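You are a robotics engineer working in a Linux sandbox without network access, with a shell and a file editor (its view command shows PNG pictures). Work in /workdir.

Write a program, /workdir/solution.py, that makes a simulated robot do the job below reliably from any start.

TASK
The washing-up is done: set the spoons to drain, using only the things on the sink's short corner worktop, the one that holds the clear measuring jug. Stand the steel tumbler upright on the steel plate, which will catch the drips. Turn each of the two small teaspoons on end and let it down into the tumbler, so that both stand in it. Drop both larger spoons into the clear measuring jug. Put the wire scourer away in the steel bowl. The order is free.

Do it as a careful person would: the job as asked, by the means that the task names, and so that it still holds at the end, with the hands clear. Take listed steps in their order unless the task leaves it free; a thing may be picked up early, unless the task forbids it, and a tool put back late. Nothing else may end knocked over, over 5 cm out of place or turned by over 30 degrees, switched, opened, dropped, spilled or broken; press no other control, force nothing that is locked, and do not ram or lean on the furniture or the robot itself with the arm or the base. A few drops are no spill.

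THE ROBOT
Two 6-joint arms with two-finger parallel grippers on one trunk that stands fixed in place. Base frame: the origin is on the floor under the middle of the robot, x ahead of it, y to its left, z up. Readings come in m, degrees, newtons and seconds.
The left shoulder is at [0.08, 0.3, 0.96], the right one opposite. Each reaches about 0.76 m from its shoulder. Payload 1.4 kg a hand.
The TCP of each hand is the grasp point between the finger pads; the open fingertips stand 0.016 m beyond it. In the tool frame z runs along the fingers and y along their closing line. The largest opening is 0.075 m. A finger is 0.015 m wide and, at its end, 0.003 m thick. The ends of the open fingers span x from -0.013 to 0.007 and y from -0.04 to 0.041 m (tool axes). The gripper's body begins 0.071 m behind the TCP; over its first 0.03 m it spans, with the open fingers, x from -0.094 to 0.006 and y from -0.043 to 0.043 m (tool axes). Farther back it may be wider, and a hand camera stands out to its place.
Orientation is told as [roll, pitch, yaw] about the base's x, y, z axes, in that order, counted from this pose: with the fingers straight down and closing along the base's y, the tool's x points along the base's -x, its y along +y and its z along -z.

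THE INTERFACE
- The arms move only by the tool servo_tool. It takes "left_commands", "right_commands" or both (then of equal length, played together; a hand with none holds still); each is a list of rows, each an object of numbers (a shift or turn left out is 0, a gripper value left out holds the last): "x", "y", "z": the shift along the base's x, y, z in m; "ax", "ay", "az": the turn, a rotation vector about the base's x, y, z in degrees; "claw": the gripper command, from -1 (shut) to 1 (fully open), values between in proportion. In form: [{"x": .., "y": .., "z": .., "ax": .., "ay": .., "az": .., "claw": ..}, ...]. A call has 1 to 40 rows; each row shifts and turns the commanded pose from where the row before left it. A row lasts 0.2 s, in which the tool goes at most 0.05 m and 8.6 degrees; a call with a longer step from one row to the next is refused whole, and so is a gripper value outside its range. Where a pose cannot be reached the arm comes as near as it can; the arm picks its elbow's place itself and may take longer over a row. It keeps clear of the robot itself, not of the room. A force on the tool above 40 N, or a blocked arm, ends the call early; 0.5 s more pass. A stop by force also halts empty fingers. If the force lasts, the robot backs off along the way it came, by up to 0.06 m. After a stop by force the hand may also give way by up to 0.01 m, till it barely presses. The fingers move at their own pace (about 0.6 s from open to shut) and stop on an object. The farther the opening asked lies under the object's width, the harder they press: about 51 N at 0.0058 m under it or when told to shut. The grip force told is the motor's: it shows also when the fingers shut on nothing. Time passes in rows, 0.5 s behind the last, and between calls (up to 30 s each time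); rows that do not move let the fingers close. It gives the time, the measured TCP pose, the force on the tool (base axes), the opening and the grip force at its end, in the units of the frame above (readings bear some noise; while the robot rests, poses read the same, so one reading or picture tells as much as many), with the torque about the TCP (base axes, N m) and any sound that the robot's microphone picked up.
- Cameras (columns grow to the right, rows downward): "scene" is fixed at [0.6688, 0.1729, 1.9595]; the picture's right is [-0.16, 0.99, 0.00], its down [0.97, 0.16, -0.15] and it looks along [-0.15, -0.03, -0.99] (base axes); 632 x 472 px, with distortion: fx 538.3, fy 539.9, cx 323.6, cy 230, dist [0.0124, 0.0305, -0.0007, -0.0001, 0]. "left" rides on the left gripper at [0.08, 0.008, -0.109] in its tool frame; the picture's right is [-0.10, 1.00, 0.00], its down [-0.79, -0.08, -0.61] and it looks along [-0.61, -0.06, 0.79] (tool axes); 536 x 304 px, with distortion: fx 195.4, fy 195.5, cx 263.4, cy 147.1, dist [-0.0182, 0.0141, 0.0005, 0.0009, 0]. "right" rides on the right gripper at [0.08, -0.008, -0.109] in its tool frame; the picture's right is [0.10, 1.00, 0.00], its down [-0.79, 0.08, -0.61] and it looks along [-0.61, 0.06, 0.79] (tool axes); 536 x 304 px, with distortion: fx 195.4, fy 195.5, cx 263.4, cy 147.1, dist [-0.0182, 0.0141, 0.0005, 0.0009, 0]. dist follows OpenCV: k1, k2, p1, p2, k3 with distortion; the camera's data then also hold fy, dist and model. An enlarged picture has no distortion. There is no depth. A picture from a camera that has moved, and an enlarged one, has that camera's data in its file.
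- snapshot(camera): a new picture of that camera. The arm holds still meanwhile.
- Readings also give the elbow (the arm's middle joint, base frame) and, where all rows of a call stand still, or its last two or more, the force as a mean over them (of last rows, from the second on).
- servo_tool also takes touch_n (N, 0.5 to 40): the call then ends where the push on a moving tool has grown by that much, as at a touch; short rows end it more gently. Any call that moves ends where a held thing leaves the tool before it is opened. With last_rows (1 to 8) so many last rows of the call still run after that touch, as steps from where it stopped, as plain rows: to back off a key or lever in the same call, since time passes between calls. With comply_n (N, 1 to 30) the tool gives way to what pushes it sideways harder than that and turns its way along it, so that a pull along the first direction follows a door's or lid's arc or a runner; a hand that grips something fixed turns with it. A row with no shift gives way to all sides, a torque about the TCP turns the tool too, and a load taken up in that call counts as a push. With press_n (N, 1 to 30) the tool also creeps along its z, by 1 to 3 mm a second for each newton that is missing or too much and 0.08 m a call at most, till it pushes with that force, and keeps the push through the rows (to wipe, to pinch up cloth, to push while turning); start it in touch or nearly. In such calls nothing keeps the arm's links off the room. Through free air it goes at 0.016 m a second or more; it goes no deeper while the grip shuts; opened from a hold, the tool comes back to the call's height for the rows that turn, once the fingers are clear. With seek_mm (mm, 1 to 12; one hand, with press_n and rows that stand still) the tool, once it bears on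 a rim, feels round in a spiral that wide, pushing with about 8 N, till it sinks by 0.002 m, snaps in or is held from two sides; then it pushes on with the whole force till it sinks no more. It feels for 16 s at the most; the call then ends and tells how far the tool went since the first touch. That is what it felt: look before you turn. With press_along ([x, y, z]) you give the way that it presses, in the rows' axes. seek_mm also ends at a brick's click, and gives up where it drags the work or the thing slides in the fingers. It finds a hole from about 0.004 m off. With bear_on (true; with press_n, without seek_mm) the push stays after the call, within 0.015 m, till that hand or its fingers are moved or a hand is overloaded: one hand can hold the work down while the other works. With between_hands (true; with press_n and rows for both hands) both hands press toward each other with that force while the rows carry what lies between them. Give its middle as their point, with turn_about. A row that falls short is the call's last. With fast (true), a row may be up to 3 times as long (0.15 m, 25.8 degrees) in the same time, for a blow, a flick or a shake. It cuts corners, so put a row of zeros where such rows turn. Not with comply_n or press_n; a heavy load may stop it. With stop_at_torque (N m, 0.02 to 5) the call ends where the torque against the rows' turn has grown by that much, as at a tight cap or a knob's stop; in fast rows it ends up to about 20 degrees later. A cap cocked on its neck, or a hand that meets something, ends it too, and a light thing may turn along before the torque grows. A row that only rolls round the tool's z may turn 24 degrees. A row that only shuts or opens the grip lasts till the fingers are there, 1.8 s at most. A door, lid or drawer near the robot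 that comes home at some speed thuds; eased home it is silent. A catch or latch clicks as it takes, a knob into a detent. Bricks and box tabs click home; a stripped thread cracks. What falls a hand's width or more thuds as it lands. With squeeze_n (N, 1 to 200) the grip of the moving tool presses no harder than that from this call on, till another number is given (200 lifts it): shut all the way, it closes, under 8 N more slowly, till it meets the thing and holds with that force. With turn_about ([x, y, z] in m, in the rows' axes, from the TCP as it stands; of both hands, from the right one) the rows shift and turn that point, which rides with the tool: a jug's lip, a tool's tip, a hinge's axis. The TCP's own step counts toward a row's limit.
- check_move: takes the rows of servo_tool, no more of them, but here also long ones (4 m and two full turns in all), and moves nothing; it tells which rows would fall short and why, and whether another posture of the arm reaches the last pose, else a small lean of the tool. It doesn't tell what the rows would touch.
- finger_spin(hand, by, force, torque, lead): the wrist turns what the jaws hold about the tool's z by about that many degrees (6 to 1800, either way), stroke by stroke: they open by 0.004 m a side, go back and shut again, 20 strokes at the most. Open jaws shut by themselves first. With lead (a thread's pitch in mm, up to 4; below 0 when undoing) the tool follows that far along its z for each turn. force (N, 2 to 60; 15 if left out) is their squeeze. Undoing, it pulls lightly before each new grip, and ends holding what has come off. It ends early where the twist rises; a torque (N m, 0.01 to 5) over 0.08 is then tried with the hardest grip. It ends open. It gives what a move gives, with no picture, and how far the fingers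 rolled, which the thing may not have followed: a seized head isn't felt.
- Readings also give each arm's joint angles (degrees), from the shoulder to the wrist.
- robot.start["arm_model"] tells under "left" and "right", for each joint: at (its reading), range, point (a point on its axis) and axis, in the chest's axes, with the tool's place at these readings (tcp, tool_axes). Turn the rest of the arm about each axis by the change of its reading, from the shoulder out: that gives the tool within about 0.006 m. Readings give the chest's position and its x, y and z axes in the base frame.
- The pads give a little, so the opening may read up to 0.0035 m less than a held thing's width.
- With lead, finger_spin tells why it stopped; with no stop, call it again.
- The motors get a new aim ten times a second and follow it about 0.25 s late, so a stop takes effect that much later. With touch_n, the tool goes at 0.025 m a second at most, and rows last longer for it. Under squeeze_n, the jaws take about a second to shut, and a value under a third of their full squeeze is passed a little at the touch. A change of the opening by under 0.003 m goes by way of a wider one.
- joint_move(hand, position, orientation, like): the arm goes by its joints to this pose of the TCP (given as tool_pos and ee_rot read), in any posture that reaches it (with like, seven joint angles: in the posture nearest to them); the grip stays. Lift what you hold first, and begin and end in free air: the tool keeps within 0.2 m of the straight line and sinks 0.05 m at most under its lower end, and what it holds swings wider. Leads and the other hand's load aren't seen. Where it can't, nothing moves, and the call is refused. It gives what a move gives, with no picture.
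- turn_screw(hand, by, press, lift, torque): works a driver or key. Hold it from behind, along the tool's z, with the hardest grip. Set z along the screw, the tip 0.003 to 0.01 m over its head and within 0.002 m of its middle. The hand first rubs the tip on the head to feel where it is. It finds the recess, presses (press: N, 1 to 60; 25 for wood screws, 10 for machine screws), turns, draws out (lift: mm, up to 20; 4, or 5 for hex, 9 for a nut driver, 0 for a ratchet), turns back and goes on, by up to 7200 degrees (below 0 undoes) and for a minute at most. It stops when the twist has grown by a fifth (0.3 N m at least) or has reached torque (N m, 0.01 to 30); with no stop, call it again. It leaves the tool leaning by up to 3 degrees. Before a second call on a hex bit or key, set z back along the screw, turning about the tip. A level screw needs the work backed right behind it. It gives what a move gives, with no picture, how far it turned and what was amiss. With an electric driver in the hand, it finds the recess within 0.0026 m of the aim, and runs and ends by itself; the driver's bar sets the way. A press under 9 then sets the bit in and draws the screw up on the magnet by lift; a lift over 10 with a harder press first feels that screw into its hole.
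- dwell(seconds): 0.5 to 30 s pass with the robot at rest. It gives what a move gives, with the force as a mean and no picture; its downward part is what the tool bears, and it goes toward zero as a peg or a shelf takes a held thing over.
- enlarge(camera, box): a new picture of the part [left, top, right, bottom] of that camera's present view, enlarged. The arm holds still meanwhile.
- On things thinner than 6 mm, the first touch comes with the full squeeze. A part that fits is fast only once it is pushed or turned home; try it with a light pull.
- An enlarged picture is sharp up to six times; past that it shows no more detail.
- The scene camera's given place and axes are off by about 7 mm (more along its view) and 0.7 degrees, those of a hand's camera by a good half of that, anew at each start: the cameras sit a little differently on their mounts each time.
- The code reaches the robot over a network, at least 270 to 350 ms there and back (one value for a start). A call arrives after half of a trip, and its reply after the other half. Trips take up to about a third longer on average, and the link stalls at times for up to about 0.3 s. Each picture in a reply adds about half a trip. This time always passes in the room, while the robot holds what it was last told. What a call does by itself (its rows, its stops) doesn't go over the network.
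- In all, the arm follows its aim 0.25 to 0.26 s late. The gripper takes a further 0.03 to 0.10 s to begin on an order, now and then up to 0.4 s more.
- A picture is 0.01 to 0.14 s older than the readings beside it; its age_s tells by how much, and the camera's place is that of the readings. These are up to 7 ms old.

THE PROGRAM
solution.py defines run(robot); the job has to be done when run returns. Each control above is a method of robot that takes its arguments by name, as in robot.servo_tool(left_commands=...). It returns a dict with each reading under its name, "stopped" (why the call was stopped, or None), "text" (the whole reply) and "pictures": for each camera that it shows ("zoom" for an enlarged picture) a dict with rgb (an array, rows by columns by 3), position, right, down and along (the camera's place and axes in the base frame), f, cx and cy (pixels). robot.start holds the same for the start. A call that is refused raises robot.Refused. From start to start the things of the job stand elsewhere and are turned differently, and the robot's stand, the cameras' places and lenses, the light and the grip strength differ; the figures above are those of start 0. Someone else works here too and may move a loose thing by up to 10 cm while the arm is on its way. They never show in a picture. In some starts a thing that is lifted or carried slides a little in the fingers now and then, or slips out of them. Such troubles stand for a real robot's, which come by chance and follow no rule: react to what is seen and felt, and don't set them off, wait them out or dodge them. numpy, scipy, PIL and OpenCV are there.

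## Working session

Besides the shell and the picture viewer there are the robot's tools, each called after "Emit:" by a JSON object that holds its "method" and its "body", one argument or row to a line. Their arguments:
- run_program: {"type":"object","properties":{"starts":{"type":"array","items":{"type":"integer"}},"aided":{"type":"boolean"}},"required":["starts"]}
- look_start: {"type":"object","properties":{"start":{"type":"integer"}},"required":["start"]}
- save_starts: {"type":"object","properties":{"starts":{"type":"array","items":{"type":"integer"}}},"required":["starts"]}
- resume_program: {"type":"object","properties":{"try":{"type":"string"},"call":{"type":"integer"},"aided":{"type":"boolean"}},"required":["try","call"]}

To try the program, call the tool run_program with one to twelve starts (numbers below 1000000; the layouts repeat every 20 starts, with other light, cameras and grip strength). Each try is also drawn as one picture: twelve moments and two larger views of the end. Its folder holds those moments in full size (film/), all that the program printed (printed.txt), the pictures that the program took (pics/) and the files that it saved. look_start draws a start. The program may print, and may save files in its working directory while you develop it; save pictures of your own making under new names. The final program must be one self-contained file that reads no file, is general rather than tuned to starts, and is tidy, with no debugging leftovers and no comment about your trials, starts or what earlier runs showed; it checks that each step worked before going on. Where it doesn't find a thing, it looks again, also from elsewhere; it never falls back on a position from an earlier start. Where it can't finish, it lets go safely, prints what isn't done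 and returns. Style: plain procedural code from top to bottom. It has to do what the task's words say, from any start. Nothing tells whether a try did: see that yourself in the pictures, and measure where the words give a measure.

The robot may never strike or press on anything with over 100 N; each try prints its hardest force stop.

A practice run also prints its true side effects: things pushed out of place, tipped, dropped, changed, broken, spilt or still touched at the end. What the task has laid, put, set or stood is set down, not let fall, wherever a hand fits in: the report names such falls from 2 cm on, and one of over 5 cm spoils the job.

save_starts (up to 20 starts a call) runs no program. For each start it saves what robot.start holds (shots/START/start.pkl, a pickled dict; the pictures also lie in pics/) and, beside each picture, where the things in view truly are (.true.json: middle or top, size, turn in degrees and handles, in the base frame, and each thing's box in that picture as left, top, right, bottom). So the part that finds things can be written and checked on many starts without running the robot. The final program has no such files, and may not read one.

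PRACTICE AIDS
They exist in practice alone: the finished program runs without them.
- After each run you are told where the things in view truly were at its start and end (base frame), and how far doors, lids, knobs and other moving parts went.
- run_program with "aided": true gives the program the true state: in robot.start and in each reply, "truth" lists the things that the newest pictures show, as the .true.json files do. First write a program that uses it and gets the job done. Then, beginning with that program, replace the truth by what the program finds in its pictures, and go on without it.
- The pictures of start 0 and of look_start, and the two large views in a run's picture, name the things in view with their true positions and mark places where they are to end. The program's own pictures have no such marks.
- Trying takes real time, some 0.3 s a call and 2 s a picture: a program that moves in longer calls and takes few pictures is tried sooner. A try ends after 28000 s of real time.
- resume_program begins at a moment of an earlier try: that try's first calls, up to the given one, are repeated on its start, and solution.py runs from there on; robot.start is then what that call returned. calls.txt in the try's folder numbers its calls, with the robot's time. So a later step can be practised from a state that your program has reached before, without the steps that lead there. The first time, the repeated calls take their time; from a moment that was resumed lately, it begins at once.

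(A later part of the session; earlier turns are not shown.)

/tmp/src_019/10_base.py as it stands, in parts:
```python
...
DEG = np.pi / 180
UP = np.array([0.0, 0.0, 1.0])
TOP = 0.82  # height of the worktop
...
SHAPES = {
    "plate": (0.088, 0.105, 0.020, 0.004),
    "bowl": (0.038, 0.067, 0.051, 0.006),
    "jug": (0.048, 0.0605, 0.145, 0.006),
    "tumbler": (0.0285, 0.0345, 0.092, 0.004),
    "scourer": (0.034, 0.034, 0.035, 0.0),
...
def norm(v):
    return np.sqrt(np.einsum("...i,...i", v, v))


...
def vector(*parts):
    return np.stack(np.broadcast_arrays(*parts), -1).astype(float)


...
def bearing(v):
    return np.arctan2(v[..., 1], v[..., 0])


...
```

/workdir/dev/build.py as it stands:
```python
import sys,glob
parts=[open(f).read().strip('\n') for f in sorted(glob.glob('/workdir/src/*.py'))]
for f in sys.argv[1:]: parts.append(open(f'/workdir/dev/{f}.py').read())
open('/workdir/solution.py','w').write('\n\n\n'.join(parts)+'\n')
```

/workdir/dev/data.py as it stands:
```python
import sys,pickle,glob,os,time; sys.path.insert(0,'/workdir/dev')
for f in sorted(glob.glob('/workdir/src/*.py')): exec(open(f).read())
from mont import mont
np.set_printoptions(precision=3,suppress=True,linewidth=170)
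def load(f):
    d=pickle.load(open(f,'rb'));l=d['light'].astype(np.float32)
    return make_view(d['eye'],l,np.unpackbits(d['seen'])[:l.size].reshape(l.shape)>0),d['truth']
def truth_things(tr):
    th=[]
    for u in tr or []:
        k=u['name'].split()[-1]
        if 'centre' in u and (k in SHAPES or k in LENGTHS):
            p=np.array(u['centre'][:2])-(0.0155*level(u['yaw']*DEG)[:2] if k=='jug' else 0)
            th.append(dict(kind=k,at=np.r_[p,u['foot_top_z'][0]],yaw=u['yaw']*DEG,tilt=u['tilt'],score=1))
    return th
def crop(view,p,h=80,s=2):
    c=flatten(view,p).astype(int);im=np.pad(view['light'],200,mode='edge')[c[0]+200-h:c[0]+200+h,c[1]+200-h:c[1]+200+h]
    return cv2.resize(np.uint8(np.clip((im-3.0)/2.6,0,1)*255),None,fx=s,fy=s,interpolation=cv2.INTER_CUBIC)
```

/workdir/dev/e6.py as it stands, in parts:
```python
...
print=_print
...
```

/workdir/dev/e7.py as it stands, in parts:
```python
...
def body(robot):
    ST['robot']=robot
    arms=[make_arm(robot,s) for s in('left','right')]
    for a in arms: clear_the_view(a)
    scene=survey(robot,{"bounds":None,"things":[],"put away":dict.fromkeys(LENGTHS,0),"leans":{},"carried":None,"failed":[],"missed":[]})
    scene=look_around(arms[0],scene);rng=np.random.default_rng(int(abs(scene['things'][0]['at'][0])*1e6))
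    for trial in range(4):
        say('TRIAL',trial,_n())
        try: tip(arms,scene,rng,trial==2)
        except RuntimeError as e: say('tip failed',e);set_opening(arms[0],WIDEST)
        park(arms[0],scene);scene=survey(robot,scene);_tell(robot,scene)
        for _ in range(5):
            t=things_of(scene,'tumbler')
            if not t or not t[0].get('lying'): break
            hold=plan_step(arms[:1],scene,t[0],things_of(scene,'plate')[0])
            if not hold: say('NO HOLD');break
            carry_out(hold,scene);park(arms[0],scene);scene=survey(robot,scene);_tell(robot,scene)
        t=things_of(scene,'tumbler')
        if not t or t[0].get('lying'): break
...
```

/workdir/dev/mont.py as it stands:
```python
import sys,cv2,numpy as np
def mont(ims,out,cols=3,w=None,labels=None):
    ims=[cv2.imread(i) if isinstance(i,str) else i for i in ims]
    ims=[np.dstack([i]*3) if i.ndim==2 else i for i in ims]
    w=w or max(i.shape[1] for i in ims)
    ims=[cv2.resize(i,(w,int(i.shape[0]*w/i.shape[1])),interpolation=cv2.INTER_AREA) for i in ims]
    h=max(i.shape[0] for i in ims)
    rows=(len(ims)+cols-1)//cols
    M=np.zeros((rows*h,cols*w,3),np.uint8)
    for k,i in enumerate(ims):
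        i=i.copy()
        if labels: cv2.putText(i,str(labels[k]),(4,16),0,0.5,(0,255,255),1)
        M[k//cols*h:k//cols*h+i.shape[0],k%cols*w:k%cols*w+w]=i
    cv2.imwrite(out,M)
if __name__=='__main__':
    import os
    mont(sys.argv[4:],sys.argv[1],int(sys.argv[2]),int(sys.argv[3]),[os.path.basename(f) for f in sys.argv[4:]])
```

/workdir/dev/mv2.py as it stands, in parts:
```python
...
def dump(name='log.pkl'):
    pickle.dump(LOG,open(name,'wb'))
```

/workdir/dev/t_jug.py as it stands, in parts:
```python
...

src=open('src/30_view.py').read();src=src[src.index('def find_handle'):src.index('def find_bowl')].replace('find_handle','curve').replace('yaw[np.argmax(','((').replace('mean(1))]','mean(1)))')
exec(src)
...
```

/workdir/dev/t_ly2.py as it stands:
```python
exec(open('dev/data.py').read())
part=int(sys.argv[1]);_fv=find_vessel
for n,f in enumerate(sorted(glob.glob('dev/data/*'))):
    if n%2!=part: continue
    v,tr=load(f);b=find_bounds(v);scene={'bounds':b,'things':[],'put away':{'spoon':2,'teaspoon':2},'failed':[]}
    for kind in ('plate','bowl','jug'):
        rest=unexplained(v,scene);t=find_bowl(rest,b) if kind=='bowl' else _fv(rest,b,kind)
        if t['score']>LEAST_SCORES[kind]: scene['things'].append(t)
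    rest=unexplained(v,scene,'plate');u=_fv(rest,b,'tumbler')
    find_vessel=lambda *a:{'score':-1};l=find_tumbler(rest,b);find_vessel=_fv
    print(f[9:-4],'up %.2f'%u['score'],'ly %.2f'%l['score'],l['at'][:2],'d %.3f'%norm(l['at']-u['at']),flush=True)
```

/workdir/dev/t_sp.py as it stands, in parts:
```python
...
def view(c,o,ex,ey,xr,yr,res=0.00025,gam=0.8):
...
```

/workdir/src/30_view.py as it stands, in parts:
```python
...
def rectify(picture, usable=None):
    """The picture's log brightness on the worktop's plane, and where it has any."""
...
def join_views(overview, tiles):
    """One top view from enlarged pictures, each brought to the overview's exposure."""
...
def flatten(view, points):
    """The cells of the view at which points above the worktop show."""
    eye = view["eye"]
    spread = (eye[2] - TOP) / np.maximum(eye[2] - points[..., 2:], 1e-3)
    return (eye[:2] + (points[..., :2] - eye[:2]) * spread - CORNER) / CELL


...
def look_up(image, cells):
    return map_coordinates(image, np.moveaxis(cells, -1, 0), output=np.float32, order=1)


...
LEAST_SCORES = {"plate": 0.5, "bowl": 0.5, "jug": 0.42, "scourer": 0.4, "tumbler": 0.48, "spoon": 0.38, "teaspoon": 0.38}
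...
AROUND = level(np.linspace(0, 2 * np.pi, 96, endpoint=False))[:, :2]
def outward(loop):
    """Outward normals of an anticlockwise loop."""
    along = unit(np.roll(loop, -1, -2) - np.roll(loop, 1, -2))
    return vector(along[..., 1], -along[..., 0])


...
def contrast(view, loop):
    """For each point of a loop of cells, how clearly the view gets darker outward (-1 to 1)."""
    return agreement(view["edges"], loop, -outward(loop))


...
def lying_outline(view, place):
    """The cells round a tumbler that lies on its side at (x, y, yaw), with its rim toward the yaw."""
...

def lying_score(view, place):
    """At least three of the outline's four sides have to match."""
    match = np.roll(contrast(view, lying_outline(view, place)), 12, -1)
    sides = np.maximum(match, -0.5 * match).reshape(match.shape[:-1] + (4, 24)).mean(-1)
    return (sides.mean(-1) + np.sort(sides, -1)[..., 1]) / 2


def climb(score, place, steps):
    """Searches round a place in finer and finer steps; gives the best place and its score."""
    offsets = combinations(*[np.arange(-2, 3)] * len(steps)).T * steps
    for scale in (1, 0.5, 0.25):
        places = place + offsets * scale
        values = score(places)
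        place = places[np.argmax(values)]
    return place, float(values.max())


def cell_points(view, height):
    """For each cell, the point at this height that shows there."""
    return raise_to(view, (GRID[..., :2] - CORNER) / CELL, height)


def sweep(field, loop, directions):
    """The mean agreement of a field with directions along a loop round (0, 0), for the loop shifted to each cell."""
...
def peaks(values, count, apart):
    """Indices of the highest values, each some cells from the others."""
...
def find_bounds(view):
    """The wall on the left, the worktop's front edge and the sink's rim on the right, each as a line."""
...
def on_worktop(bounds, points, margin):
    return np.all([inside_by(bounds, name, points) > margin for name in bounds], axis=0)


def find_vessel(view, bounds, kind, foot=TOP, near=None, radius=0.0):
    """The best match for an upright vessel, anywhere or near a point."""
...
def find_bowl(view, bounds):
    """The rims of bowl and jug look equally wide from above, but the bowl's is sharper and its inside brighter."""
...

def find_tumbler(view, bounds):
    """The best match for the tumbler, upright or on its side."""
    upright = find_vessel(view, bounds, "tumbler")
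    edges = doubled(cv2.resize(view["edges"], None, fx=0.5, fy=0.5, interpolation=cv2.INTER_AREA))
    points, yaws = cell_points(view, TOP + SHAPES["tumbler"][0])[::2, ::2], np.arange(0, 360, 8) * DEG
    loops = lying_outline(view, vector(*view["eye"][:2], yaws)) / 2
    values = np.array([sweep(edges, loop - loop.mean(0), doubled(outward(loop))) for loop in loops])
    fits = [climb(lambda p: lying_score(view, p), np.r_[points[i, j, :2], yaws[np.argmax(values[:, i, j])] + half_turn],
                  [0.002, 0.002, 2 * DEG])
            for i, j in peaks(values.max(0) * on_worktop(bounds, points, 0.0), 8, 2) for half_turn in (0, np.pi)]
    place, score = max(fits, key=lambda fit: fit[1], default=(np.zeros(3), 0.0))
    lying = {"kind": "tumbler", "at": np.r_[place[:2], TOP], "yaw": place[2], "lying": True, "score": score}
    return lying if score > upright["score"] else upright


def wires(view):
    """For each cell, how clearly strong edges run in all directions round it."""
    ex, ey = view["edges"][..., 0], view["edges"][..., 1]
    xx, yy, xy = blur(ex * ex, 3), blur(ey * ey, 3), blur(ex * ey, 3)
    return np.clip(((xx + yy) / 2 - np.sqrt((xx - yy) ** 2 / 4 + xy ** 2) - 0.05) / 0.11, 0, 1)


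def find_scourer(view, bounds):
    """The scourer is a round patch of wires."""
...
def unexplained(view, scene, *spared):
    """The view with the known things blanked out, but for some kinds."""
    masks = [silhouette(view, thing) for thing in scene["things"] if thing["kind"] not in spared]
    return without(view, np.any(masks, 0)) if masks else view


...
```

```bash
cd /workdir; for s in 0 3 8 12; do echo == $s; grep -E "^(TRIAL|TIP|TUMBLER|HOLD|NO HOLD|PRINT|STOP|LOWER|tip|Trace)|presence" runs/022_start$s/out.txt | cut -c1-200 | awk '/presence/{p=p" "$3;next}{if(p)print "      pres"p;p="";print}'; done; python3 - <<'E'
import sys,glob;sys.path.insert(0,'dev')
from mont import mont
mont([sorted(glob.glob(f'runs/022_start{s}/pics/*_scene.png'))[-1] for s in (0,3,8,12)],'view/a.png',2,632,[0,3,8,12])
E
```

```text
== 0
TRIAL 0 n31 t72.5
      pres 0.97 0.97 0.97 0.96 0.95 0.94 0.94
TIP [598.7 212.1 820. ] 57 0.36758513057119
TUMBLER true (array([652., 270., 851.]), 29.0, 86) seen [(array([658.8, 272.4, 820. ]), 112, True, 0.67)] n70 t132.8
HOLD tumbler left cost 1.4/1.5 beta 24 end -1 lever 0.065 width 0.0660  n70 t132.8
      pres 0.61 0.57 0.59 0.21 0.91
LOWER 3/2 -0/4 13/20 err [ 5. -1. 14.] gap 16  entry off [  6.   2. -11.] low -14 tilt 5 n96 t193.8
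TUMBLER true (array([733., 400., 870.]), 36.0, 0) seen [(array([738.9, 402.2, 824. ]), 0, None, 0.8)] n109 t207.2
TRIAL 1 n109 t207.2
      pres 0.88 0.87 0.80 0.55 0.48 0.49 0.34
TIP [581.1 251.1 820. ] 41 0.3506344854077572
TUMBLER true (array([676., 201., 850.]), -74.0, 86) seen [(array([682.6, 202.9, 820. ]), 32, True, 0.66)] n149 t269.2
NO HOLD
== 3
TRIAL 0 n31 t76.4
      pres 0.95 0.94 0.95 0.94 0.94 0.91 0.63
TIP [550.9 442.7 820. ] 320 0.12032816432215354
TUMBLER true (array([524., 383., 853.]), -16.0, 82) seen [] n70 t142.8
== 8
TRIAL 0 n31 t73.7
      pres 0.97 0.97 0.97 0.97 0.97 0.97 0.96
TIP [524.5   6.5 820. ] 237 0.5721277990408861
TUMBLER true (array([629., -86., 850.]), 159.0, 86) seen [] n71 t137.2
== 12
TRIAL 0 n31 t76.0
      pres 0.97 0.97 0.14
PRINT take: the tumbler no longer shows where it was n40 t100.3
TUMBLER true (array([540., 476., 866.]), -176.0, 0) seen [(array([549.7, 468.3, 820. ]), 0, None, 0.91)] n50 t111.9
TRIAL 1 n50 t111.9
      pres 0.96 0.96 0.95 0.95 0.95 0.90 0.78
TIP [466.4 428.  820. ] 147 1.5767712079813472
TUMBLER true (array([392., 391., 851.]), 97.0, 86) seen [(array([402.3, 384.1, 820. ]), 181, True, 0.74)] n89 t184.4
HOLD tumbler left cost 2.0/12.3 beta -26 end 1 lever 0.020 width 0.0660 RELAY n89 t184.4
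      pres 0.60 0.71 0.73 0.69
LOWER 1/3 -2/2 -1/3 err [-2.  0. -1.] gap 0  n106 t227.5
TUMBLER true (array([405., 436., 851.]), 97.0, 86) seen [(array([415. , 428.7, 820. ]), 181, True, 0.74)] n117 t238.3
HOLD tumbler left cost 0.0/9.8 beta 4 end 1 lever 0.020 width 0.0660 RELAY n117 t238.3
      pres 0.69 0.70 0.58 0.63
LOWER -1/3 -3/2 -2/3 err [-0. -0. -2.] gap 1  n134 t284.0
TUMBLER true (array([402., 436., 851.]), 17.0, 86) seen [(array([411.6, 429.5, 820. ]), 104, True, 0.8)] n145 t294.7
HOLD tumbler left cost 0.0/7.0 beta -6 end -1 lever 0.037 width 0.0660 RELAY n145 t294.7
      pres 0.82 0.79 0.79 0.58
LOWER 1/4 -1/3 -2/3 err [-1. -0. -2.] gap 0  n163 t346.5
TUMBLER true (array([405., 435., 851.]), -83.0, 86) seen [] n174 t357.1
```

View /workdir/view/a.png

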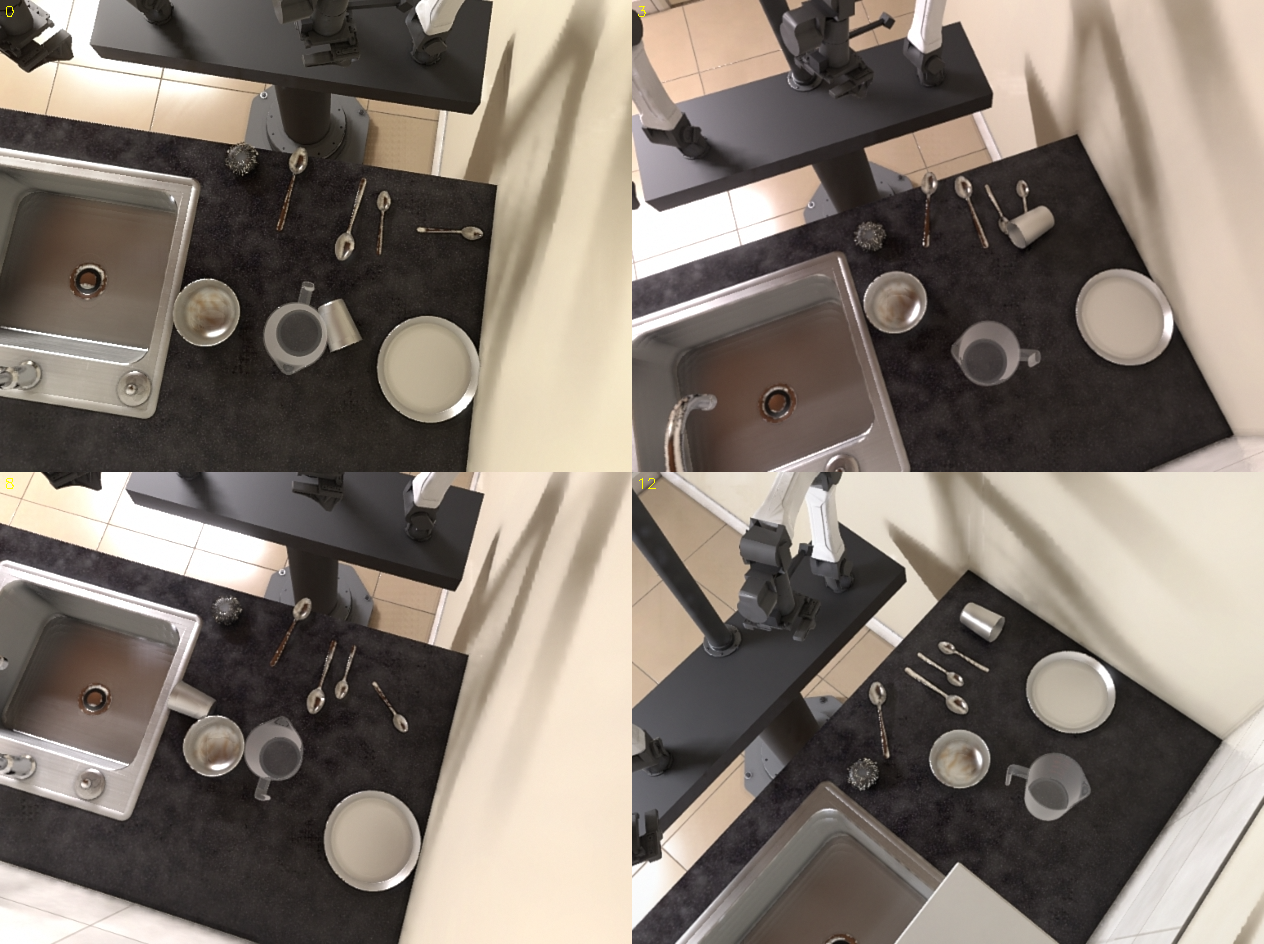

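```bash
cd /workdir; export OMP_NUM_THREADS=1 OPENBLAS_NUM_THREADS=1; mkdir -p dev/lying; cat > dev/mkly.py <<'E'
exec(open('dev/data.py').read())
for run in sys.argv[1:]:
    L=pickle.load(open(run+'/log.pkl','rb'));name=run.split('/')[1]
    for i,(n,kw,r) in enumerate(L):
        if n!='start' and 'scene' in (r.get('pictures') or {}):
            t=[]
            for m,k,s in L[i+1:]:
                if m!='enlarge' or k['camera']!='scene': break
                t.append(s['pictures']['zoom'])
            u=[u for u in r.get('truth',[]) if u['name'].endswith('tumbler') and 'centre' in u]
            if len(t)>=4 and u and u[0]['tilt']>45:
                v=join_views(r['pictures']['scene'],t)
                pickle.dump(dict(eye=v['eye'],light=v['light'].astype(np.float16),seen=np.packbits(rectify(r['pictures']['scene'])[1]),truth=r.get('truth')),open(f'dev/lying/{name}_{i:03d}.pkl','wb'))
E
python3 dev/mkly.py runs/022*; cat > dev/t_ly3.py <<'E'
exec(open('dev/data.py').read())
ims=[];lab=[]
for f in sorted(glob.glob('dev/lying/*')):
    if len(sys.argv)>1 and not any(a in f for a in sys.argv[1:]): continue
    v,tr=load(f);b=find_bounds(v);scene={'bounds':b,'things':[],'put away':{},'failed':[]};th=truth_things(tr)
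    for kind in ('plate','bowl','jug','scourer'):
        rest=unexplained(v,scene);t=find_bowl(rest,b) if kind=='bowl' else find_scourer(rest,b) if kind=='scourer' else find_vessel(rest,b,kind)
        if t['score']>LEAST_SCORES[kind]: scene['things'].append(t)
    off=scene['things'][0]['at']-[t for t in th if t['kind']=='plate'][0]['at'];u=[t for t in th if t['kind']=='tumbler'][0]
    top=[x for x in tr if x['name']=='tumbler top'];c=u['at']+off;c[2]=TOP
    rest=unexplained(v,scene,'plate');l=find_tumbler(rest,b)
    best=max((climb(lambda p:lying_score(rest,p),np.r_[c[:2],y],[0.002,0.002,2*DEG]) for y in np.arange(0,360,8)*DEG),key=lambda x:x[1])
    yaw=None
    if top:
        tp=top[0].get('top',top[0].get('centre'));yaw=bearing(u['at']-np.array(tp)) if tp is not None else None
    print(f[10:-4],'found',l.get('lying'),'%.2f'%l['score'],'err %.0f'%(1e3*norm(l['at']-c)),'yaw %.0f'%(l['yaw']/DEG),'true',yaw is not None and round(yaw/DEG%360),'| local %.2f yaw %.0f'%(best[1],best[0][2]/DEG),[t['kind'] for t in scene['things']] if len(scene['things'])<4 else '',flush=True)
    im=np.dstack([crop(v,c+0.03*UP,80,2)]*3);cc=flatten(v,c+0.03*UP).astype(int);loop=lying_outline(v,best[0])
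    for q,m in zip(loop,contrast(rest,loop)): cv2.circle(im,tuple(np.rint((q-cc+80.5)*2)[::-1].astype(int).tolist()),1,(0,255,0) if m>0.3 else (255,100,0) if m<-0.3 else (0,0,255),-1)
    ims.append(im);lab.append(f"{f[14:-4]} {best[1]:.2f}")
mont(ims,'view/a.png',4,320,lab)
E
python3 dev/t_ly3.py
```

```text
022_start0_064 found True 0.67 err 1 yaw 112 true False | local 0.67 yaw 112 
022_start0_143 found True 0.66 err 1 yaw 32 true False | local 0.66 yaw 32 
022_start12_083 found True 0.74 err 2 yaw 181 true False | local 0.74 yaw 182 
022_start12_111 found True 0.74 err 1 yaw 181 true False | local 0.74 yaw 180 
022_start12_139 found True 0.80 err 2 yaw 104 true False | local 0.80 yaw 104 
022_start12_168 found None 0.42 err 168 yaw 0 true False | local 0.79 yaw 4 
022_start3_064 found True 0.40 err 8 yaw 284 true False | local 0.68 yaw 283 
022_start8_065 found None 0.42 err 265 yaw 0 true False | local 0.40 yaw 261 
```

View /workdir/view/a.png

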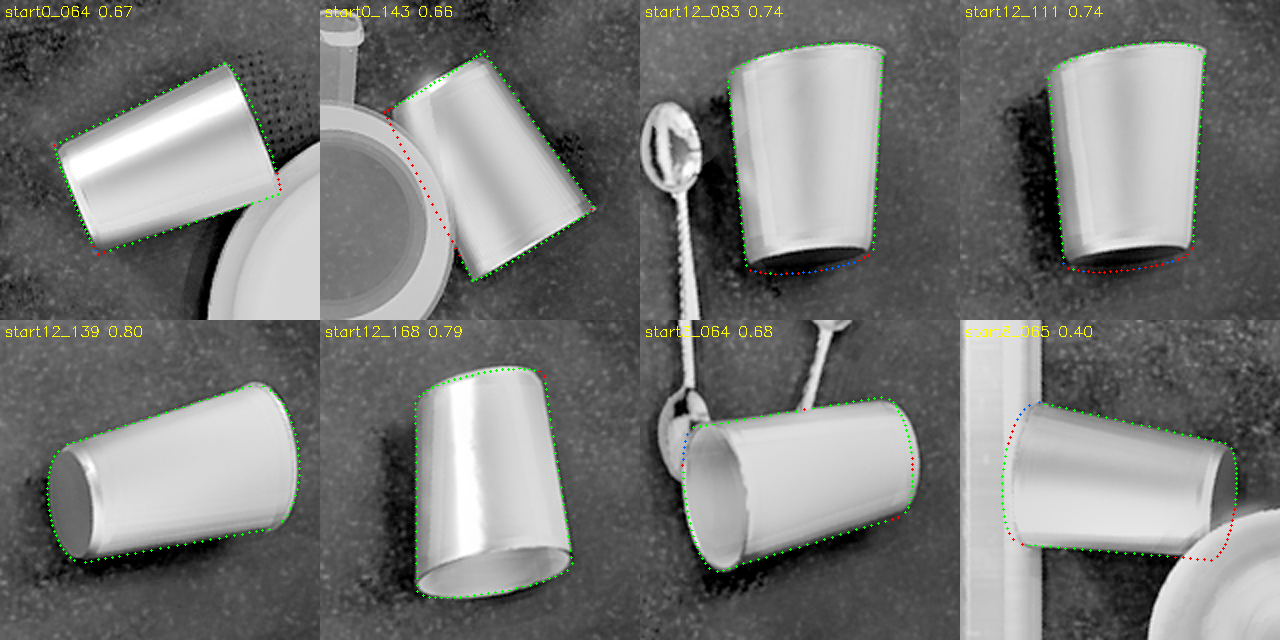

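```bash
cd /workdir; export OMP_NUM_THREADS=1 OPENBLAS_NUM_THREADS=1; python3 - <<'E'
import re
f='src/30_view.py';s=open(f).read()
a=s.index('def lying_score');b=s.index('def climb')
s=s[:a]+'''def lying_score(view, place):
    """The outline has to match, and what is inside it has to be brighter than the worktop."""
    loop = lying_outline(view, place)
    match, inner = contrast(view, loop), 0.7 * loop + 0.3 * loop.mean(-2, keepdims=True)
    bright = np.mean(look_up(view["light"], inner) > np.log(100), -1)
    return bright * np.maximum(match, -0.5 * match).sum(-1) / np.maximum(look_up(view["seen"], loop).sum(-1), 70)


'''+s[b:]
a=s.index('def find_tumbler');b=s.index('def wires')
s=s[:a]+'''def find_tumbler(view, bounds):
    """The best match for the tumbler, upright or on its side; in that case its two long sides are looked for."""
    best = find_vessel(view, bounds, "tumbler")
    edges = cv2.resize(view["edges"], None, fx=0.5, fy=0.5, interpolation=cv2.INTER_AREA)
    points, yaws = cell_points(view, TOP + SHAPES["tumbler"][0])[::2, ::2], np.arange(0, 360, 6) * DEG
    loops, sides = lying_outline(view, vector(*view["eye"][:2], yaws)) / 2, np.abs(AROUND[:, 1]) > 0.75
    values = np.array([sweep(edges, (loop - loop.mean(0))[sides], -outward(loop)[sides]) for loop in loops])
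    for (i, j), half_turn in itertools.product(peaks(values.max(0) * on_worktop(bounds, points, 0.0), 8, 3), (0, np.pi)):
        place = np.r_[points[i, j, :2], yaws[np.argmax(values[:, i, j])] + half_turn]
        place, score = climb(lambda p: lying_score(view, p), place, [0.003, 0.003, 2 * DEG])
        if score > best["score"]:
            best = {"kind": "tumbler", "at": np.r_[place[:2], TOP], "yaw": place[2], "lying": True, "score": score}
    return best


'''+s[b:]
open(f,'w').write(s)
E
python3 dev/t_ly3.py; sed -i 's/find_vessel=lambda \*a:{.score.:-1}/find_vessel=lambda *a:{"score":-1,"at":np.zeros(3)}/' dev/t_ly2.py; (python3 dev/t_ly2.py 0 > /tmp/ly0.txt 2>&1 &); timeout 500 python3 dev/t_ly2.py 1 > /tmp/ly1.txt 2>&1; cat /tmp/ly[01].txt | wc -l;  cat /tmp/ly[01].txt | sort -k5 -n -r | head -12; echo; cat /tmp/ly[01].txt | awk '{print $3-$5, $0}' | sort -n | head -5
```

```text
022_start0_064 found True 0.68 err 2 yaw 112 true False | local 0.68 yaw 112 
022_start0_143 found True 0.80 err 1 yaw 392 true False | local 0.80 yaw 32 
022_start12_083 found True 0.67 err 2 yaw 181 true False | local 0.67 yaw 181 
022_start12_111 found True 0.66 err 2 yaw 180 true False | local 0.65 yaw 180 
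022_start12_139 found True 0.68 err 2 yaw 104 true False | local 0.68 yaw 104 
022_start12_168 found True 0.73 err 2 yaw 5 true False | local 0.73 yaw 5 
022_start3_064 found True 0.61 err 2 yaw 284 true False | local 0.61 yaw 284 
022_start8_065 found True 0.61 err 4 yaw 262 true False | local 0.61 yaw 261 
160
010_start12_162 up 0.57 ly 0.42 [ 0.777 -0.091] d 0.515
010_start14_157 up 0.64 ly 0.31 [0.791 0.467] d 0.070
011_start14_275 up 0.65 ly 0.30 [0.788 0.467] d 0.071
009_start5_167 up 0.57 ly 0.29 [0.673 0.404] d 0.070
013_start5_343 up 0.57 ly 0.28 [0.669 0.392] d 0.068
013_start18_303 up 0.81 ly 0.28 [ 0.601 -0.129] d 0.538
013_start17_479 up 0.81 ly 0.28 [ 0.675 -0.14 ] d 0.523
013_start17_439 up 0.85 ly 0.28 [ 0.675 -0.14 ] d 0.523
013_start17_395 up 0.85 ly 0.28 [ 0.675 -0.14 ] d 0.522
013_start17_349 up 0.86 ly 0.28 [ 0.676 -0.14 ] d 0.520
013_start17_302 up 0.85 ly 0.28 [ 0.675 -0.14 ] d 0.518
011_start2_273 up 0.62 ly 0.28 [0.671 0.397] d 0.059

0.15 010_start12_162 up 0.57 ly 0.42 [ 0.777 -0.091] d 0.515
0.28 009_start5_167 up 0.57 ly 0.29 [0.673 0.404] d 0.070
0.29 013_start5_343 up 0.57 ly 0.28 [0.669 0.392] d 0.068
0.33 010_start14_157 up 0.64 ly 0.31 [0.791 0.467] d 0.070
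0.33 010_start16_182 up 0.61 ly 0.28 [0.644 0.45 ] d 0.071
```

```bash
cd /workdir; sed -i 's/trial==2)/trial==1)/' dev/e7.py; python3 dev/build.py wrap e6 e7; python3 -c "import solution"; cat > dev/tipbrief.sh <<'E'
for d in "$@"; do echo == $d; grep -E "^(TRIAL|TIP|TUMBLER|HOLD|NO HOLD|PRINT|STOP|LOWER|tip|Trace)|presence" $d/out.txt | sed 's/array//g; s/  */ /g' | cut -c1-170 | awk '/presence/{p=p" "$3;next}{if(p)print "      pres"p;p="";print}'; done
E
```

```text
(no output)
```

Emit:
{"method": "run_program", "body": {
  "starts": [1,2,5,7,11,16],
  "aided": true
}}

```text
start 1: the program ran to its end; ended at 396 s after 209 calls; force stops 0; side effects: tumbler tipped; picture: runs/023_start1/film.png
truly, at the start (base frame, m): steel tumbler middle [0.459, 0.498, 0.866], turned 44.0 degrees; steel dinner plate middle [0.74, 0.415, 0.83], turned 8.0 degrees; teaspoon middle [0.339, 0.461, 0.827], turned 130.0 degrees; tumbler top [0.459, 0.498, 0.824], turned 44.0 degrees; teaspoon middle [0.386, 0.357, 0.827], turned -8.0 degrees; spoon middle [0.411, 0.258, 0.829], turned -2.0 degrees; measuring jug middle [0.63, 0.173, 0.892], turned -175.0 degrees; spoon middle [0.387, 0.154, 0.829], turned 171.0 degrees; steel scourer middle [0.39, -0.011, 0.837], turned -66.0 degrees; used steel bowl middle [0.569, 0.0, 0.845], turned 102.0 degrees; sink unit cupboard door middle [0.324, 0.268, 0.47], turned to 0.0 degrees (shut 0.0, open 94.0); plug middle [0.819, -0.263, 0.836], turned -90.0 degrees; tap lever middle [0.825, -0.42, 0.892], turned to 0.0 degrees (shut 0.0, open 40.0)
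truly, at the end (base frame, m): steel tumbler middle [0.36, 0.076, 0.85], turned 104.0 degrees; steel dinner plate middle [0.74, 0.415, 0.83], turned 8.0 degrees; teaspoon middle [0.339, 0.461, 0.827], turned 130.0 degrees; tumbler top [0.401, 0.086, 0.848], turned 104.0 degrees; teaspoon middle [0.386, 0.357, 0.827], turned -8.0 degrees; spoon middle [0.411, 0.258, 0.829], turned -2.0 degrees; measuring jug middle [0.63, 0.173, 0.892], turned -175.0 degrees; spoon middle [0.387, 0.154, 0.829], turned 171.0 degrees; steel scourer middle [0.39, -0.011, 0.837], turned -66.0 degrees; used steel bowl middle [0.569, 0.0, 0.845], turned 102.0 degrees
truly, parts that move: sink unit cupboard door turns from 0 (shut) to 94 (open) degrees: 0 at the start, 0 to 0 on the way, 0 at the end; tap lever turns from 0 (shut) to 40 (open) degrees: 0 at the start, 0 to 0 on the way, 0 at the end

start 2: the program ran to its end; ended at 328 s after 169 calls; force stops 0; side effects: tumbler tipped; picture: runs/023_start2/film.png
truly, at the start (base frame, m): steel tumbler middle [0.431, 0.386, 0.866], turned 33.0 degrees; steel dinner plate middle [0.65, 0.346, 0.83], turned 94.0 degrees; teaspoon middle [0.416, 0.306, 0.827], turned -2.0 degrees; teaspoon middle [0.452, 0.243, 0.827], turned 7.0 degrees; spoon middle [0.478, 0.18, 0.829], turned 0.0 degrees; measuring jug middle [0.79, 0.102, 0.892], turned 86.0 degrees; spoon middle [0.458, 0.017, 0.829], turned -99.0 degrees; steel scourer middle [0.369, -0.032, 0.837], turned 94.0 degrees; used steel bowl middle [0.586, -0.008, 0.845], turned -178.0 degrees; sink unit cupboard door middle [0.374, 0.218, 0.47], turned to 0.0 degrees (shut 0.0, open 94.0)
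truly, at the end (base frame, m): steel tumbler middle [0.701, 0.312, 0.854], turned -23.0 degrees; steel dinner plate middle [0.651, 0.346, 0.83], turned 94.0 degrees; teaspoon middle [0.411, 0.308, 0.827], turned -2.0 degrees; tumbler top [0.682, 0.275, 0.852], turned -23.0 degrees; teaspoon middle [0.452, 0.243, 0.827], turned 7.0 degrees; spoon middle [0.478, 0.18, 0.829], turned 0.0 degrees; measuring jug middle [0.79, 0.102, 0.892], turned 86.0 degrees; spoon middle [0.458, 0.017, 0.829], turned -99.0 degrees; steel scourer middle [0.369, -0.032, 0.837], turned 94.0 degrees; used steel bowl middle [0.586, -0.008, 0.845], turned -178.0 degrees
truly, parts that move: sink unit cupboard door turns from 0 (shut) to 94 (open) degrees: 0 at the start, 0 to 0 on the way, 0 at the end
take: the tumbler no longer shows where it was

start 5: the program ran to its end; ended at 144 s after 71 calls; force stops 0; side effects: tumbler tipped; picture: runs/023_start5/film.png
truly, at the start (base frame, m): steel tumbler middle [0.419, 0.483, 0.866], turned -106.0 degrees; steel dinner plate middle [0.608, 0.414, 0.83], turned 13.0 degrees; teaspoon middle [0.326, 0.418, 0.827], turned 72.0 degrees; tumbler top [0.419, 0.483, 0.824], turned -106.0 degrees; teaspoon middle [0.373, 0.288, 0.827], turned -5.0 degrees; spoon middle [0.47, 0.175, 0.829], turned -164.0 degrees; measuring jug middle [0.748, 0.197, 0.892], turned 12.0 degrees; spoon middle [0.368, 0.087, 0.829], turned 3.0 degrees; steel scourer middle [0.497, -0.048, 0.837], turned 75.0 degrees; used steel bowl middle [0.663, -0.017, 0.845], turned 35.0 degrees; tap spout middle [0.747, -0.36, 1.092], turned to 0.0 degrees (shut 0.0, open 60.0); tap lever middle [0.825, -0.42, 0.892], turned to 0.0 degrees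 (shut 0.0, open 40.0)
truly, at the end (base frame, m): steel tumbler middle [0.416, 0.497, 0.85], turned 113.0 degrees; steel dinner plate middle [0.608, 0.414, 0.83], turned 13.0 degrees; teaspoon middle [0.326, 0.418, 0.827], turned 72.0 degrees; tumbler top [0.377, 0.482, 0.847], turned 113.0 degrees; teaspoon middle [0.373, 0.288, 0.827], turned -5.0 degrees; spoon middle [0.47, 0.175, 0.829], turned -164.0 degrees; measuring jug middle [0.748, 0.197, 0.892], turned 12.0 degrees; spoon middle [0.368, 0.087, 0.829], turned 3.0 degrees; steel scourer middle [0.497, -0.048, 0.837], turned 75.0 degrees; used steel bowl middle [0.663, -0.017, 0.845], turned 35.0 degrees
truly, parts that move: tap spout turns from 0 (shut) to 60 (open) degrees: 0 at the start, 0 to 0 on the way, 0 at the end; tap lever turns from 0 (shut) to 40 (open) degrees: 0 at the start, 0 to 0 on the way, 0 at the end

start 7: the program ran to its end; ended at 257 s after 117 calls; force stops 0; side effects: tumbler tipped; picture: runs/023_start7/film.png
truly, at the start (base frame, m): steel tumbler middle [0.346, 0.47, 0.866], turned 42.0 degrees; steel dinner plate middle [0.626, 0.425, 0.83], turned -2.0 degrees; teaspoon middle [0.346, 0.373, 0.827], turned -4.0 degrees; tumbler top [0.346, 0.47, 0.824], turned 42.0 degrees; teaspoon middle [0.4, 0.28, 0.827], turned 0.0 degrees; spoon middle [0.428, 0.23, 0.829], turned 0.0 degrees; measuring jug middle [0.797, 0.186, 0.892], turned 16.0 degrees; spoon middle [0.352, 0.119, 0.829], turned 36.0 degrees; steel scourer middle [0.397, -0.01, 0.837], turned 5.0 degrees; used steel bowl middle [0.629, 0.0, 0.845], turned -104.0 degrees; tap spout middle [0.747, -0.36, 1.092], turned to 0.0 degrees (shut 0.0, open 60.0); tap lever middle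 [0.825, -0.42, 0.892], turned to 0.0 degrees (shut 0.0, open 40.0)
truly, at the end (base frame, m): steel tumbler middle [0.382, 0.462, 0.851], turned 120.0 degrees; steel dinner plate middle [0.626, 0.425, 0.83], turned -2.0 degrees; teaspoon middle [0.346, 0.373, 0.827], turned -4.0 degrees; tumbler top [0.346, 0.441, 0.848], turned 120.0 degrees; teaspoon middle [0.4, 0.28, 0.827], turned 0.0 degrees; spoon middle [0.428, 0.23, 0.829], turned 0.0 degrees; measuring jug middle [0.797, 0.186, 0.892], turned 16.0 degrees; spoon middle [0.352, 0.119, 0.829], turned 36.0 degrees; steel scourer middle [0.397, -0.01, 0.837], turned 5.0 degrees; used steel bowl middle [0.629, 0.0, 0.845], turned -104.0 degrees
truly, parts that move: tap spout turns from 0 (shut) to 60 (open) degrees: 0 at the start, 0 to 0 on the way, 0 at the end; tap lever turns from 0 (shut) to 40 (open) degrees: 0 at the start, 0 to 0 on the way, 0 at the end
put: the left arm stopped: stopped in row 10 (left hand): the held thing left the tool; the commanded pose is now the measured one

start 11: the program ran to its end; ended at 204 s after 102 calls; force stops 0; side effects: tumbler tipped; picture: runs/023_start11/film.png
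truly, at the start (base frame, m): steel tumbler middle [0.506, 0.458, 0.866], turned -57.0 degrees; steel dinner plate middle [0.735, 0.412, 0.83], turned 20.0 degrees; teaspoon middle [0.45, 0.36, 0.827], turned 0.0 degrees; tumbler top [0.506, 0.458, 0.824], turned -57.0 degrees; teaspoon middle [0.469, 0.297, 0.827], turned 11.0 degrees; spoon middle [0.458, 0.196, 0.829], turned 159.0 degrees; measuring jug middle [0.699, 0.19, 0.892], turned 5.0 degrees; spoon middle [0.4, 0.076, 0.829], turned -179.0 degrees; steel scourer middle [0.477, -0.043, 0.837], turned -47.0 degrees; used steel bowl middle [0.696, 0.0, 0.845], turned -41.0 degrees; sink unit cupboard door middle [0.374, 0.268, 0.47], turned to 0.0 degrees (shut 0.0, open 94.0)
truly, at the end (base frame, m): steel tumbler middle [0.422, 0.439, 0.851], turned -73.0 degrees; steel dinner plate middle [0.741, 0.413, 0.83], turned 21.0 degrees; teaspoon middle [0.45, 0.36, 0.827], turned 0.0 degrees; tumbler top [0.381, 0.429, 0.848], turned -73.0 degrees; teaspoon middle [0.469, 0.297, 0.827], turned 11.0 degrees; spoon middle [0.458, 0.196, 0.829], turned 159.0 degrees; measuring jug middle [0.699, 0.19, 0.892], turned 5.0 degrees; spoon middle [0.4, 0.076, 0.829], turned -179.0 degrees; steel scourer middle [0.477, -0.043, 0.837], turned -47.0 degrees; used steel bowl middle [0.696, 0.0, 0.845], turned -41.0 degrees
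truly, parts that move: sink unit cupboard door turns from 0 (shut) to 94 (open) degrees: 0 at the start, 0 to 0 on the way, 0 at the end

start 16: the program ran to its end; ended at 275 s after 144 calls; force stops 0; side effects: tumbler tipped; picture: runs/023_start16/film.png
truly, at the start (base frame, m): steel tumbler middle [0.472, 0.446, 0.866], turned 0.0 degrees; steel dinner plate middle [0.669, 0.375, 0.83], turned -95.0 degrees; teaspoon middle [0.39, 0.352, 0.827], turned -85.0 degrees; tumbler top [0.472, 0.446, 0.824], turned 0.0 degrees; teaspoon middle [0.45, 0.23, 0.827], turned 0.0 degrees; spoon middle [0.466, 0.159, 0.829], turned -13.0 degrees; measuring jug middle [0.706, 0.107, 0.892], turned -147.0 degrees; spoon middle [0.434, 0.063, 0.829], turned -3.0 degrees; steel scourer middle [0.517, -0.036, 0.837], turned 72.0 degrees; used steel bowl middle [0.692, -0.081, 0.845], turned 171.0 degrees; sink unit cupboard door middle [0.374, 0.218, 0.47], turned to 0.0 degrees (shut 0.0, open 94.0)
truly, at the end (base frame, m): steel tumbler middle [0.699, 0.425, 0.854], turned -131.0 degrees; steel dinner plate middle [0.669, 0.375, 0.83], turned -95.0 degrees; teaspoon middle [0.39, 0.352, 0.827], turned -85.0 degrees; tumbler top [0.665, 0.451, 0.852], turned -131.0 degrees; teaspoon middle [0.45, 0.23, 0.827], turned 0.0 degrees; spoon middle [0.466, 0.159, 0.829], turned -13.0 degrees; measuring jug middle [0.706, 0.107, 0.892], turned -147.0 degrees; spoon middle [0.434, 0.063, 0.829], turned -3.0 degrees; steel scourer middle [0.517, -0.036, 0.837], turned 72.0 degrees; used steel bowl middle [0.692, -0.081, 0.845], turned 171.0 degrees
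truly, parts that move: sink unit cupboard door turns from 0 (shut) to 94 (open) degrees: 0 at the start, 0 to 0 on the way, 0 at the end
```

```bash
cd /workdir; export OMP_NUM_THREADS=1 OPENBLAS_NUM_THREADS=1; bash dev/tipbrief.sh runs/023*; python3 dev/mkly.py runs/023*; python3 dev/t_ly3.py 023
```

```text
== runs/023_start1
TRIAL 0 n31 t73.6
      pres 0.97 0.97 0.97 0.97 0.91 0.85 0.79
TIP [525.5 470.2 820. ] 260 0.15694172522182573
TUMBLER true (([421., 503., 851.]), 123.0, 86) seen [(([431.4, 503.2, 820. ]), 212, True, 0.77)] n70 t135.5
HOLD tumbler left cost 1.2/14.4 beta -26 end 1 lever 0.034 width 0.0660 RELAY n70 t135.5
      pres 0.77 0.71 0.66 0.54
LOWER 1/2 -2/2 2/4 err [-0. 0. 2.] gap 1 n89 t187.2
TUMBLER true (([365., 84., 851.]), 83.0, 86) seen [(([371.1, 85.7, 820. ]), 172, True, 0.82)] n100 t196.8
HOLD tumbler left cost 0.0/11.2 beta -26 end 1 lever 0.019 width 0.0660 RELAY n100 t196.8
      pres 0.74 0.72 0.68 0.67
LOWER 1/3 -2/3 -2/3 err [ 1. -0. -2.] gap 0 n116 t238.0
TUMBLER true (([363., 78., 851.]), 103.0, 86) seen [(([368.6, 78.6, 820. ]), 192, True, 0.76)] n127 t248.0
HOLD tumbler left cost 0.0/11.2 beta -26 end 1 lever 0.026 width 0.0660 RELAY n127 t248.0
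      pres 0.76 0.71 0.68 0.64
LOWER -0/2 -0/3 -1/3 err [-1. 0. -1.] gap 2 n144 t286.9
TUMBLER true (([362., 76., 851.]), 104.0, 86) seen [(([367.8, 76.7, 820. ]), 193, True, 0.75)] n155 t296.9
HOLD tumbler left cost 0.0/11.1 beta -26 end 1 lever 0.026 width 0.0660 RELAY n155 t296.9
      pres 0.71 0.68 0.68 0.63
LOWER -0/3 -3/3 -0/3 err [-0. 0. -0.] gap 1 n171 t335.6
TUMBLER true (([361., 76., 851.]), 104.0, 86) seen [(([366.6, 76.7, 820. ]), 194, True, 0.75)] n182 t345.8
HOLD tumbler left cost 0.0/11.1 beta -16 end 1 lever 0.026 width 0.0660 RELAY n182 t345.8
      pres 0.78 0.77 0.75 0.67
LOWER 1/3 -1/3 -3/4 err [-1. 0. -3.] gap 0 n198 t383.3
TUMBLER true (([360., 76., 850.]), 104.0, 86) seen [(([365.9, 77. , 820. ]), 193, True, 0.79)] n209 t393.1
== runs/023_start11
TRIAL 0 n31 t75.0
      pres 0.97 0.97 0.97 0.97 0.97 0.97 0.96
TIP [548.1 444.9 820. ] 292 0.23964330187861174
TUMBLER true (([588., 407., 851.]), -154.0, 86) seen [(([580.4, 403.1, 820. ]), 294, True, 0.71)] n70 t135.5
HOLD tumbler left cost 1.1/9.1 beta 4 end -1 lever 0.066 width 0.0660 RELAY n70 t135.5
      pres 0.85 0.84 0.77 0.65
LOWER -1/3 -5/1 4/8 err [1. 1. 4.] gap 5 n91 t190.1
TUMBLER true (([422., 439., 851.]), -73.0, 86) seen [(([415.8, 434.9, 820. ]), 15, True, 0.74)] n102 t200.8
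NO HOLD
== runs/023_start16
TRIAL 0 n31 t75.8
      pres 0.97 0.97 0.97 0.97 0.95 0.85 0.70
TIP [462.3 451.3 820. ] 319 0.2497521593730891
TUMBLER true (([506., 408., 851.]), 167.0, 86) seen [(([499.9, 411.3, 820. ]), 253, True, 0.78)] n72 t140.7
HOLD tumbler left cost 0.3/0.3 beta 34 end -1 lever 0.064 width 0.0660 n72 t140.7
      pres 0.82 0.83 0.82 0.80 0.90
LOWER 1/2 -1/1 3/6 err [ 2. -0. 3.] gap 5 entry off [ 1. -1. -1.] low -2 tilt 1 n91 t192.4
TUMBLER true (([673., 375., 870.]), -38.0, 0) seen [(([668.5, 379.4, 824. ]), 0, None, 0.84)] n104 t206.0
TRIAL 1 n104 t206.0
      pres 0.65 0.64 0.58 0.73 0.60 0.59 0.43
TIP [611.1 415. 820. ] 314 1.2558531831091997
TUMBLER true (([699., 425., 854.]), -131.0, 86) seen [] n144 t271.4
== runs/023_start2
TRIAL 0 n31 t75.8
      pres 0.97 0.97 0.97 0.96 0.95 0.95 0.95
TIP [413.2 434.6 820. ] 272 1.623500359349678
TUMBLER true (([513., 418., 851.]), -165.0, 86) seen [(([515.2, 405.2, 820. ]), 284, True, 0.66)] n71 t139.1
HOLD tumbler left cost 1.4/2.0 beta 34 end -1 lever 0.034 width 0.0660 n71 t139.1
      pres 0.69 0.62 0.59 0.10
PRINT take: the tumbler no longer shows where it was n85 t176.1
TUMBLER true (([513., 418., 851.]), -165.0, 86) seen [(([515.2, 405.2, 820. ]), 285, True, 0.66)] n95 t187.1
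HOLD tumbler left cost 4.1/4.7 beta 34 end -1 lever 0.034 width 0.0660 n95 t187.1
      pres 0.72 0.69 0.50 0.14 0.91
LOWER 2/3 -2/2 10/13 err [ 4. 0. 10.] gap 12 entry off [ 7. -4. -8.] low -9 tilt 3 n117 t244.9
TUMBLER true (([666., 342., 870.]), -130.0, 0) seen [(([666.3, 331.1, 824. ]), 0, None, 0.71)] n130 t259.6
TRIAL 1 n130 t259.6
      pres 0.88 0.88 0.80 0.68 0.69 0.75 0.72
TIP [619.1 274.5 820. ] 65 0.46164496765758756
TUMBLER true (([701., 312., 854.]), -23.0, 86) seen [] n169 t323.5
== runs/023_start5
TRIAL 0 n31 t74.6
      pres 0.97 0.97 0.96 0.95 0.95 0.94 0.89
TIP [394.9 421.2 820. ] 8 0.08610731243666264
TUMBLER true (([416., 497., 850.]), 113.0, 86) seen [(([413. , 510.9, 820. ]), 23, True, 0.82)] n71 t140.2
NO HOLD
== runs/023_start7
TRIAL 0 n27 t74.2
      pres 0.97 0.97 0.97 0.96 0.95 0.91 0.86
TIP [487.2 132.3 820. ] 20 0.09400576222558066
TUMBLER true (([528., 113., 851.]), 89.0, 86) seen [(([543.6, 127.3, 820. ]), 11, True, 0.66)] n64 t137.4
HOLD tumbler left cost 0.0/8.4 beta -26 end -1 lever 0.038 width 0.0660 RELAY n64 t137.4
      pres 0.70 0.71 0.73 0.51
STOP 80 stopped in row 10 (left hand): the held thing left the tool; the commanded pose is now the measured one | clock: 178.7
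PRINT put: the left arm stopped: stopped in row 10 (left hand): the held thing left the tool; the commanded pose is now the measured one n80 t178.7
TUMBLER true (([550., 104., 851.]), 100.0, 86) seen [(([563.4, 118.3, 820. ]), 11, True, 0.65)] n89 t189.5
HOLD tumbler left cost 0.0/8.4 beta -26 end -1 lever 0.038 width 0.0660 RELAY n89 t189.5
      pres 0.72 0.64 0.61 0.27
LOWER -0/1 -1/1 -2/2 err [-1. -1. -2.] gap -1 n108 t243.6
TUMBLER true (([382., 462., 851.]), 120.0, 86) seen [(([399. , 474.3, 820. ]), 32, True, 0.68)] n117 t254.5
NO HOLD
023_start11_064 found True 0.71 err 3 yaw 294 true False | local 0.71 yaw 295 
023_start11_096 found True 0.74 err 4 yaw 15 true False | local 0.74 yaw 15 
023_start16_066 found True 0.78 err 0 yaw 253 true False | local 0.78 yaw 253 
023_start16_138 found True 0.47 err 3 yaw 322 true False | local 0.47 yaw 322 
023_start1_064 found True 0.77 err 4 yaw 212 true False | local 0.77 yaw 212 
023_start1_094 found True 0.82 err 7 yaw 172 true False | local 0.82 yaw 172 
023_start1_121 found True 0.76 err 6 yaw 192 true False | local 0.76 yaw 192 
023_start1_149 found True 0.75 err 6 yaw 193 true False | local 0.75 yaw 193 
023_start1_176 found True 0.75 err 6 yaw 194 true False | local 0.75 yaw 194 
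023_start1_203 found True 0.79 err 6 yaw 193 true False | local 0.79 yaw 194 
023_start2_065 found True 0.66 err 1 yaw 284 true False | local 0.66 yaw 284 
023_start2_089 found True 0.66 err 1 yaw 285 true False | local 0.66 yaw 284 
023_start2_163 found None 0.42 err 419 yaw 0 true False | local 0.25 yaw 56 
023_start5_065 found True 0.82 err 3 yaw 23 true False | local 0.82 yaw 22 
023_start7_060 found True 0.66 err 2 yaw 11 true False | local 0.66 yaw 10 
023_start7_085 found True 0.65 err 3 yaw 11 true False | local 0.65 yaw 12 
023_start7_113 found True 0.68 err 1 yaw 32 true False | local 0.68 yaw 32 
```

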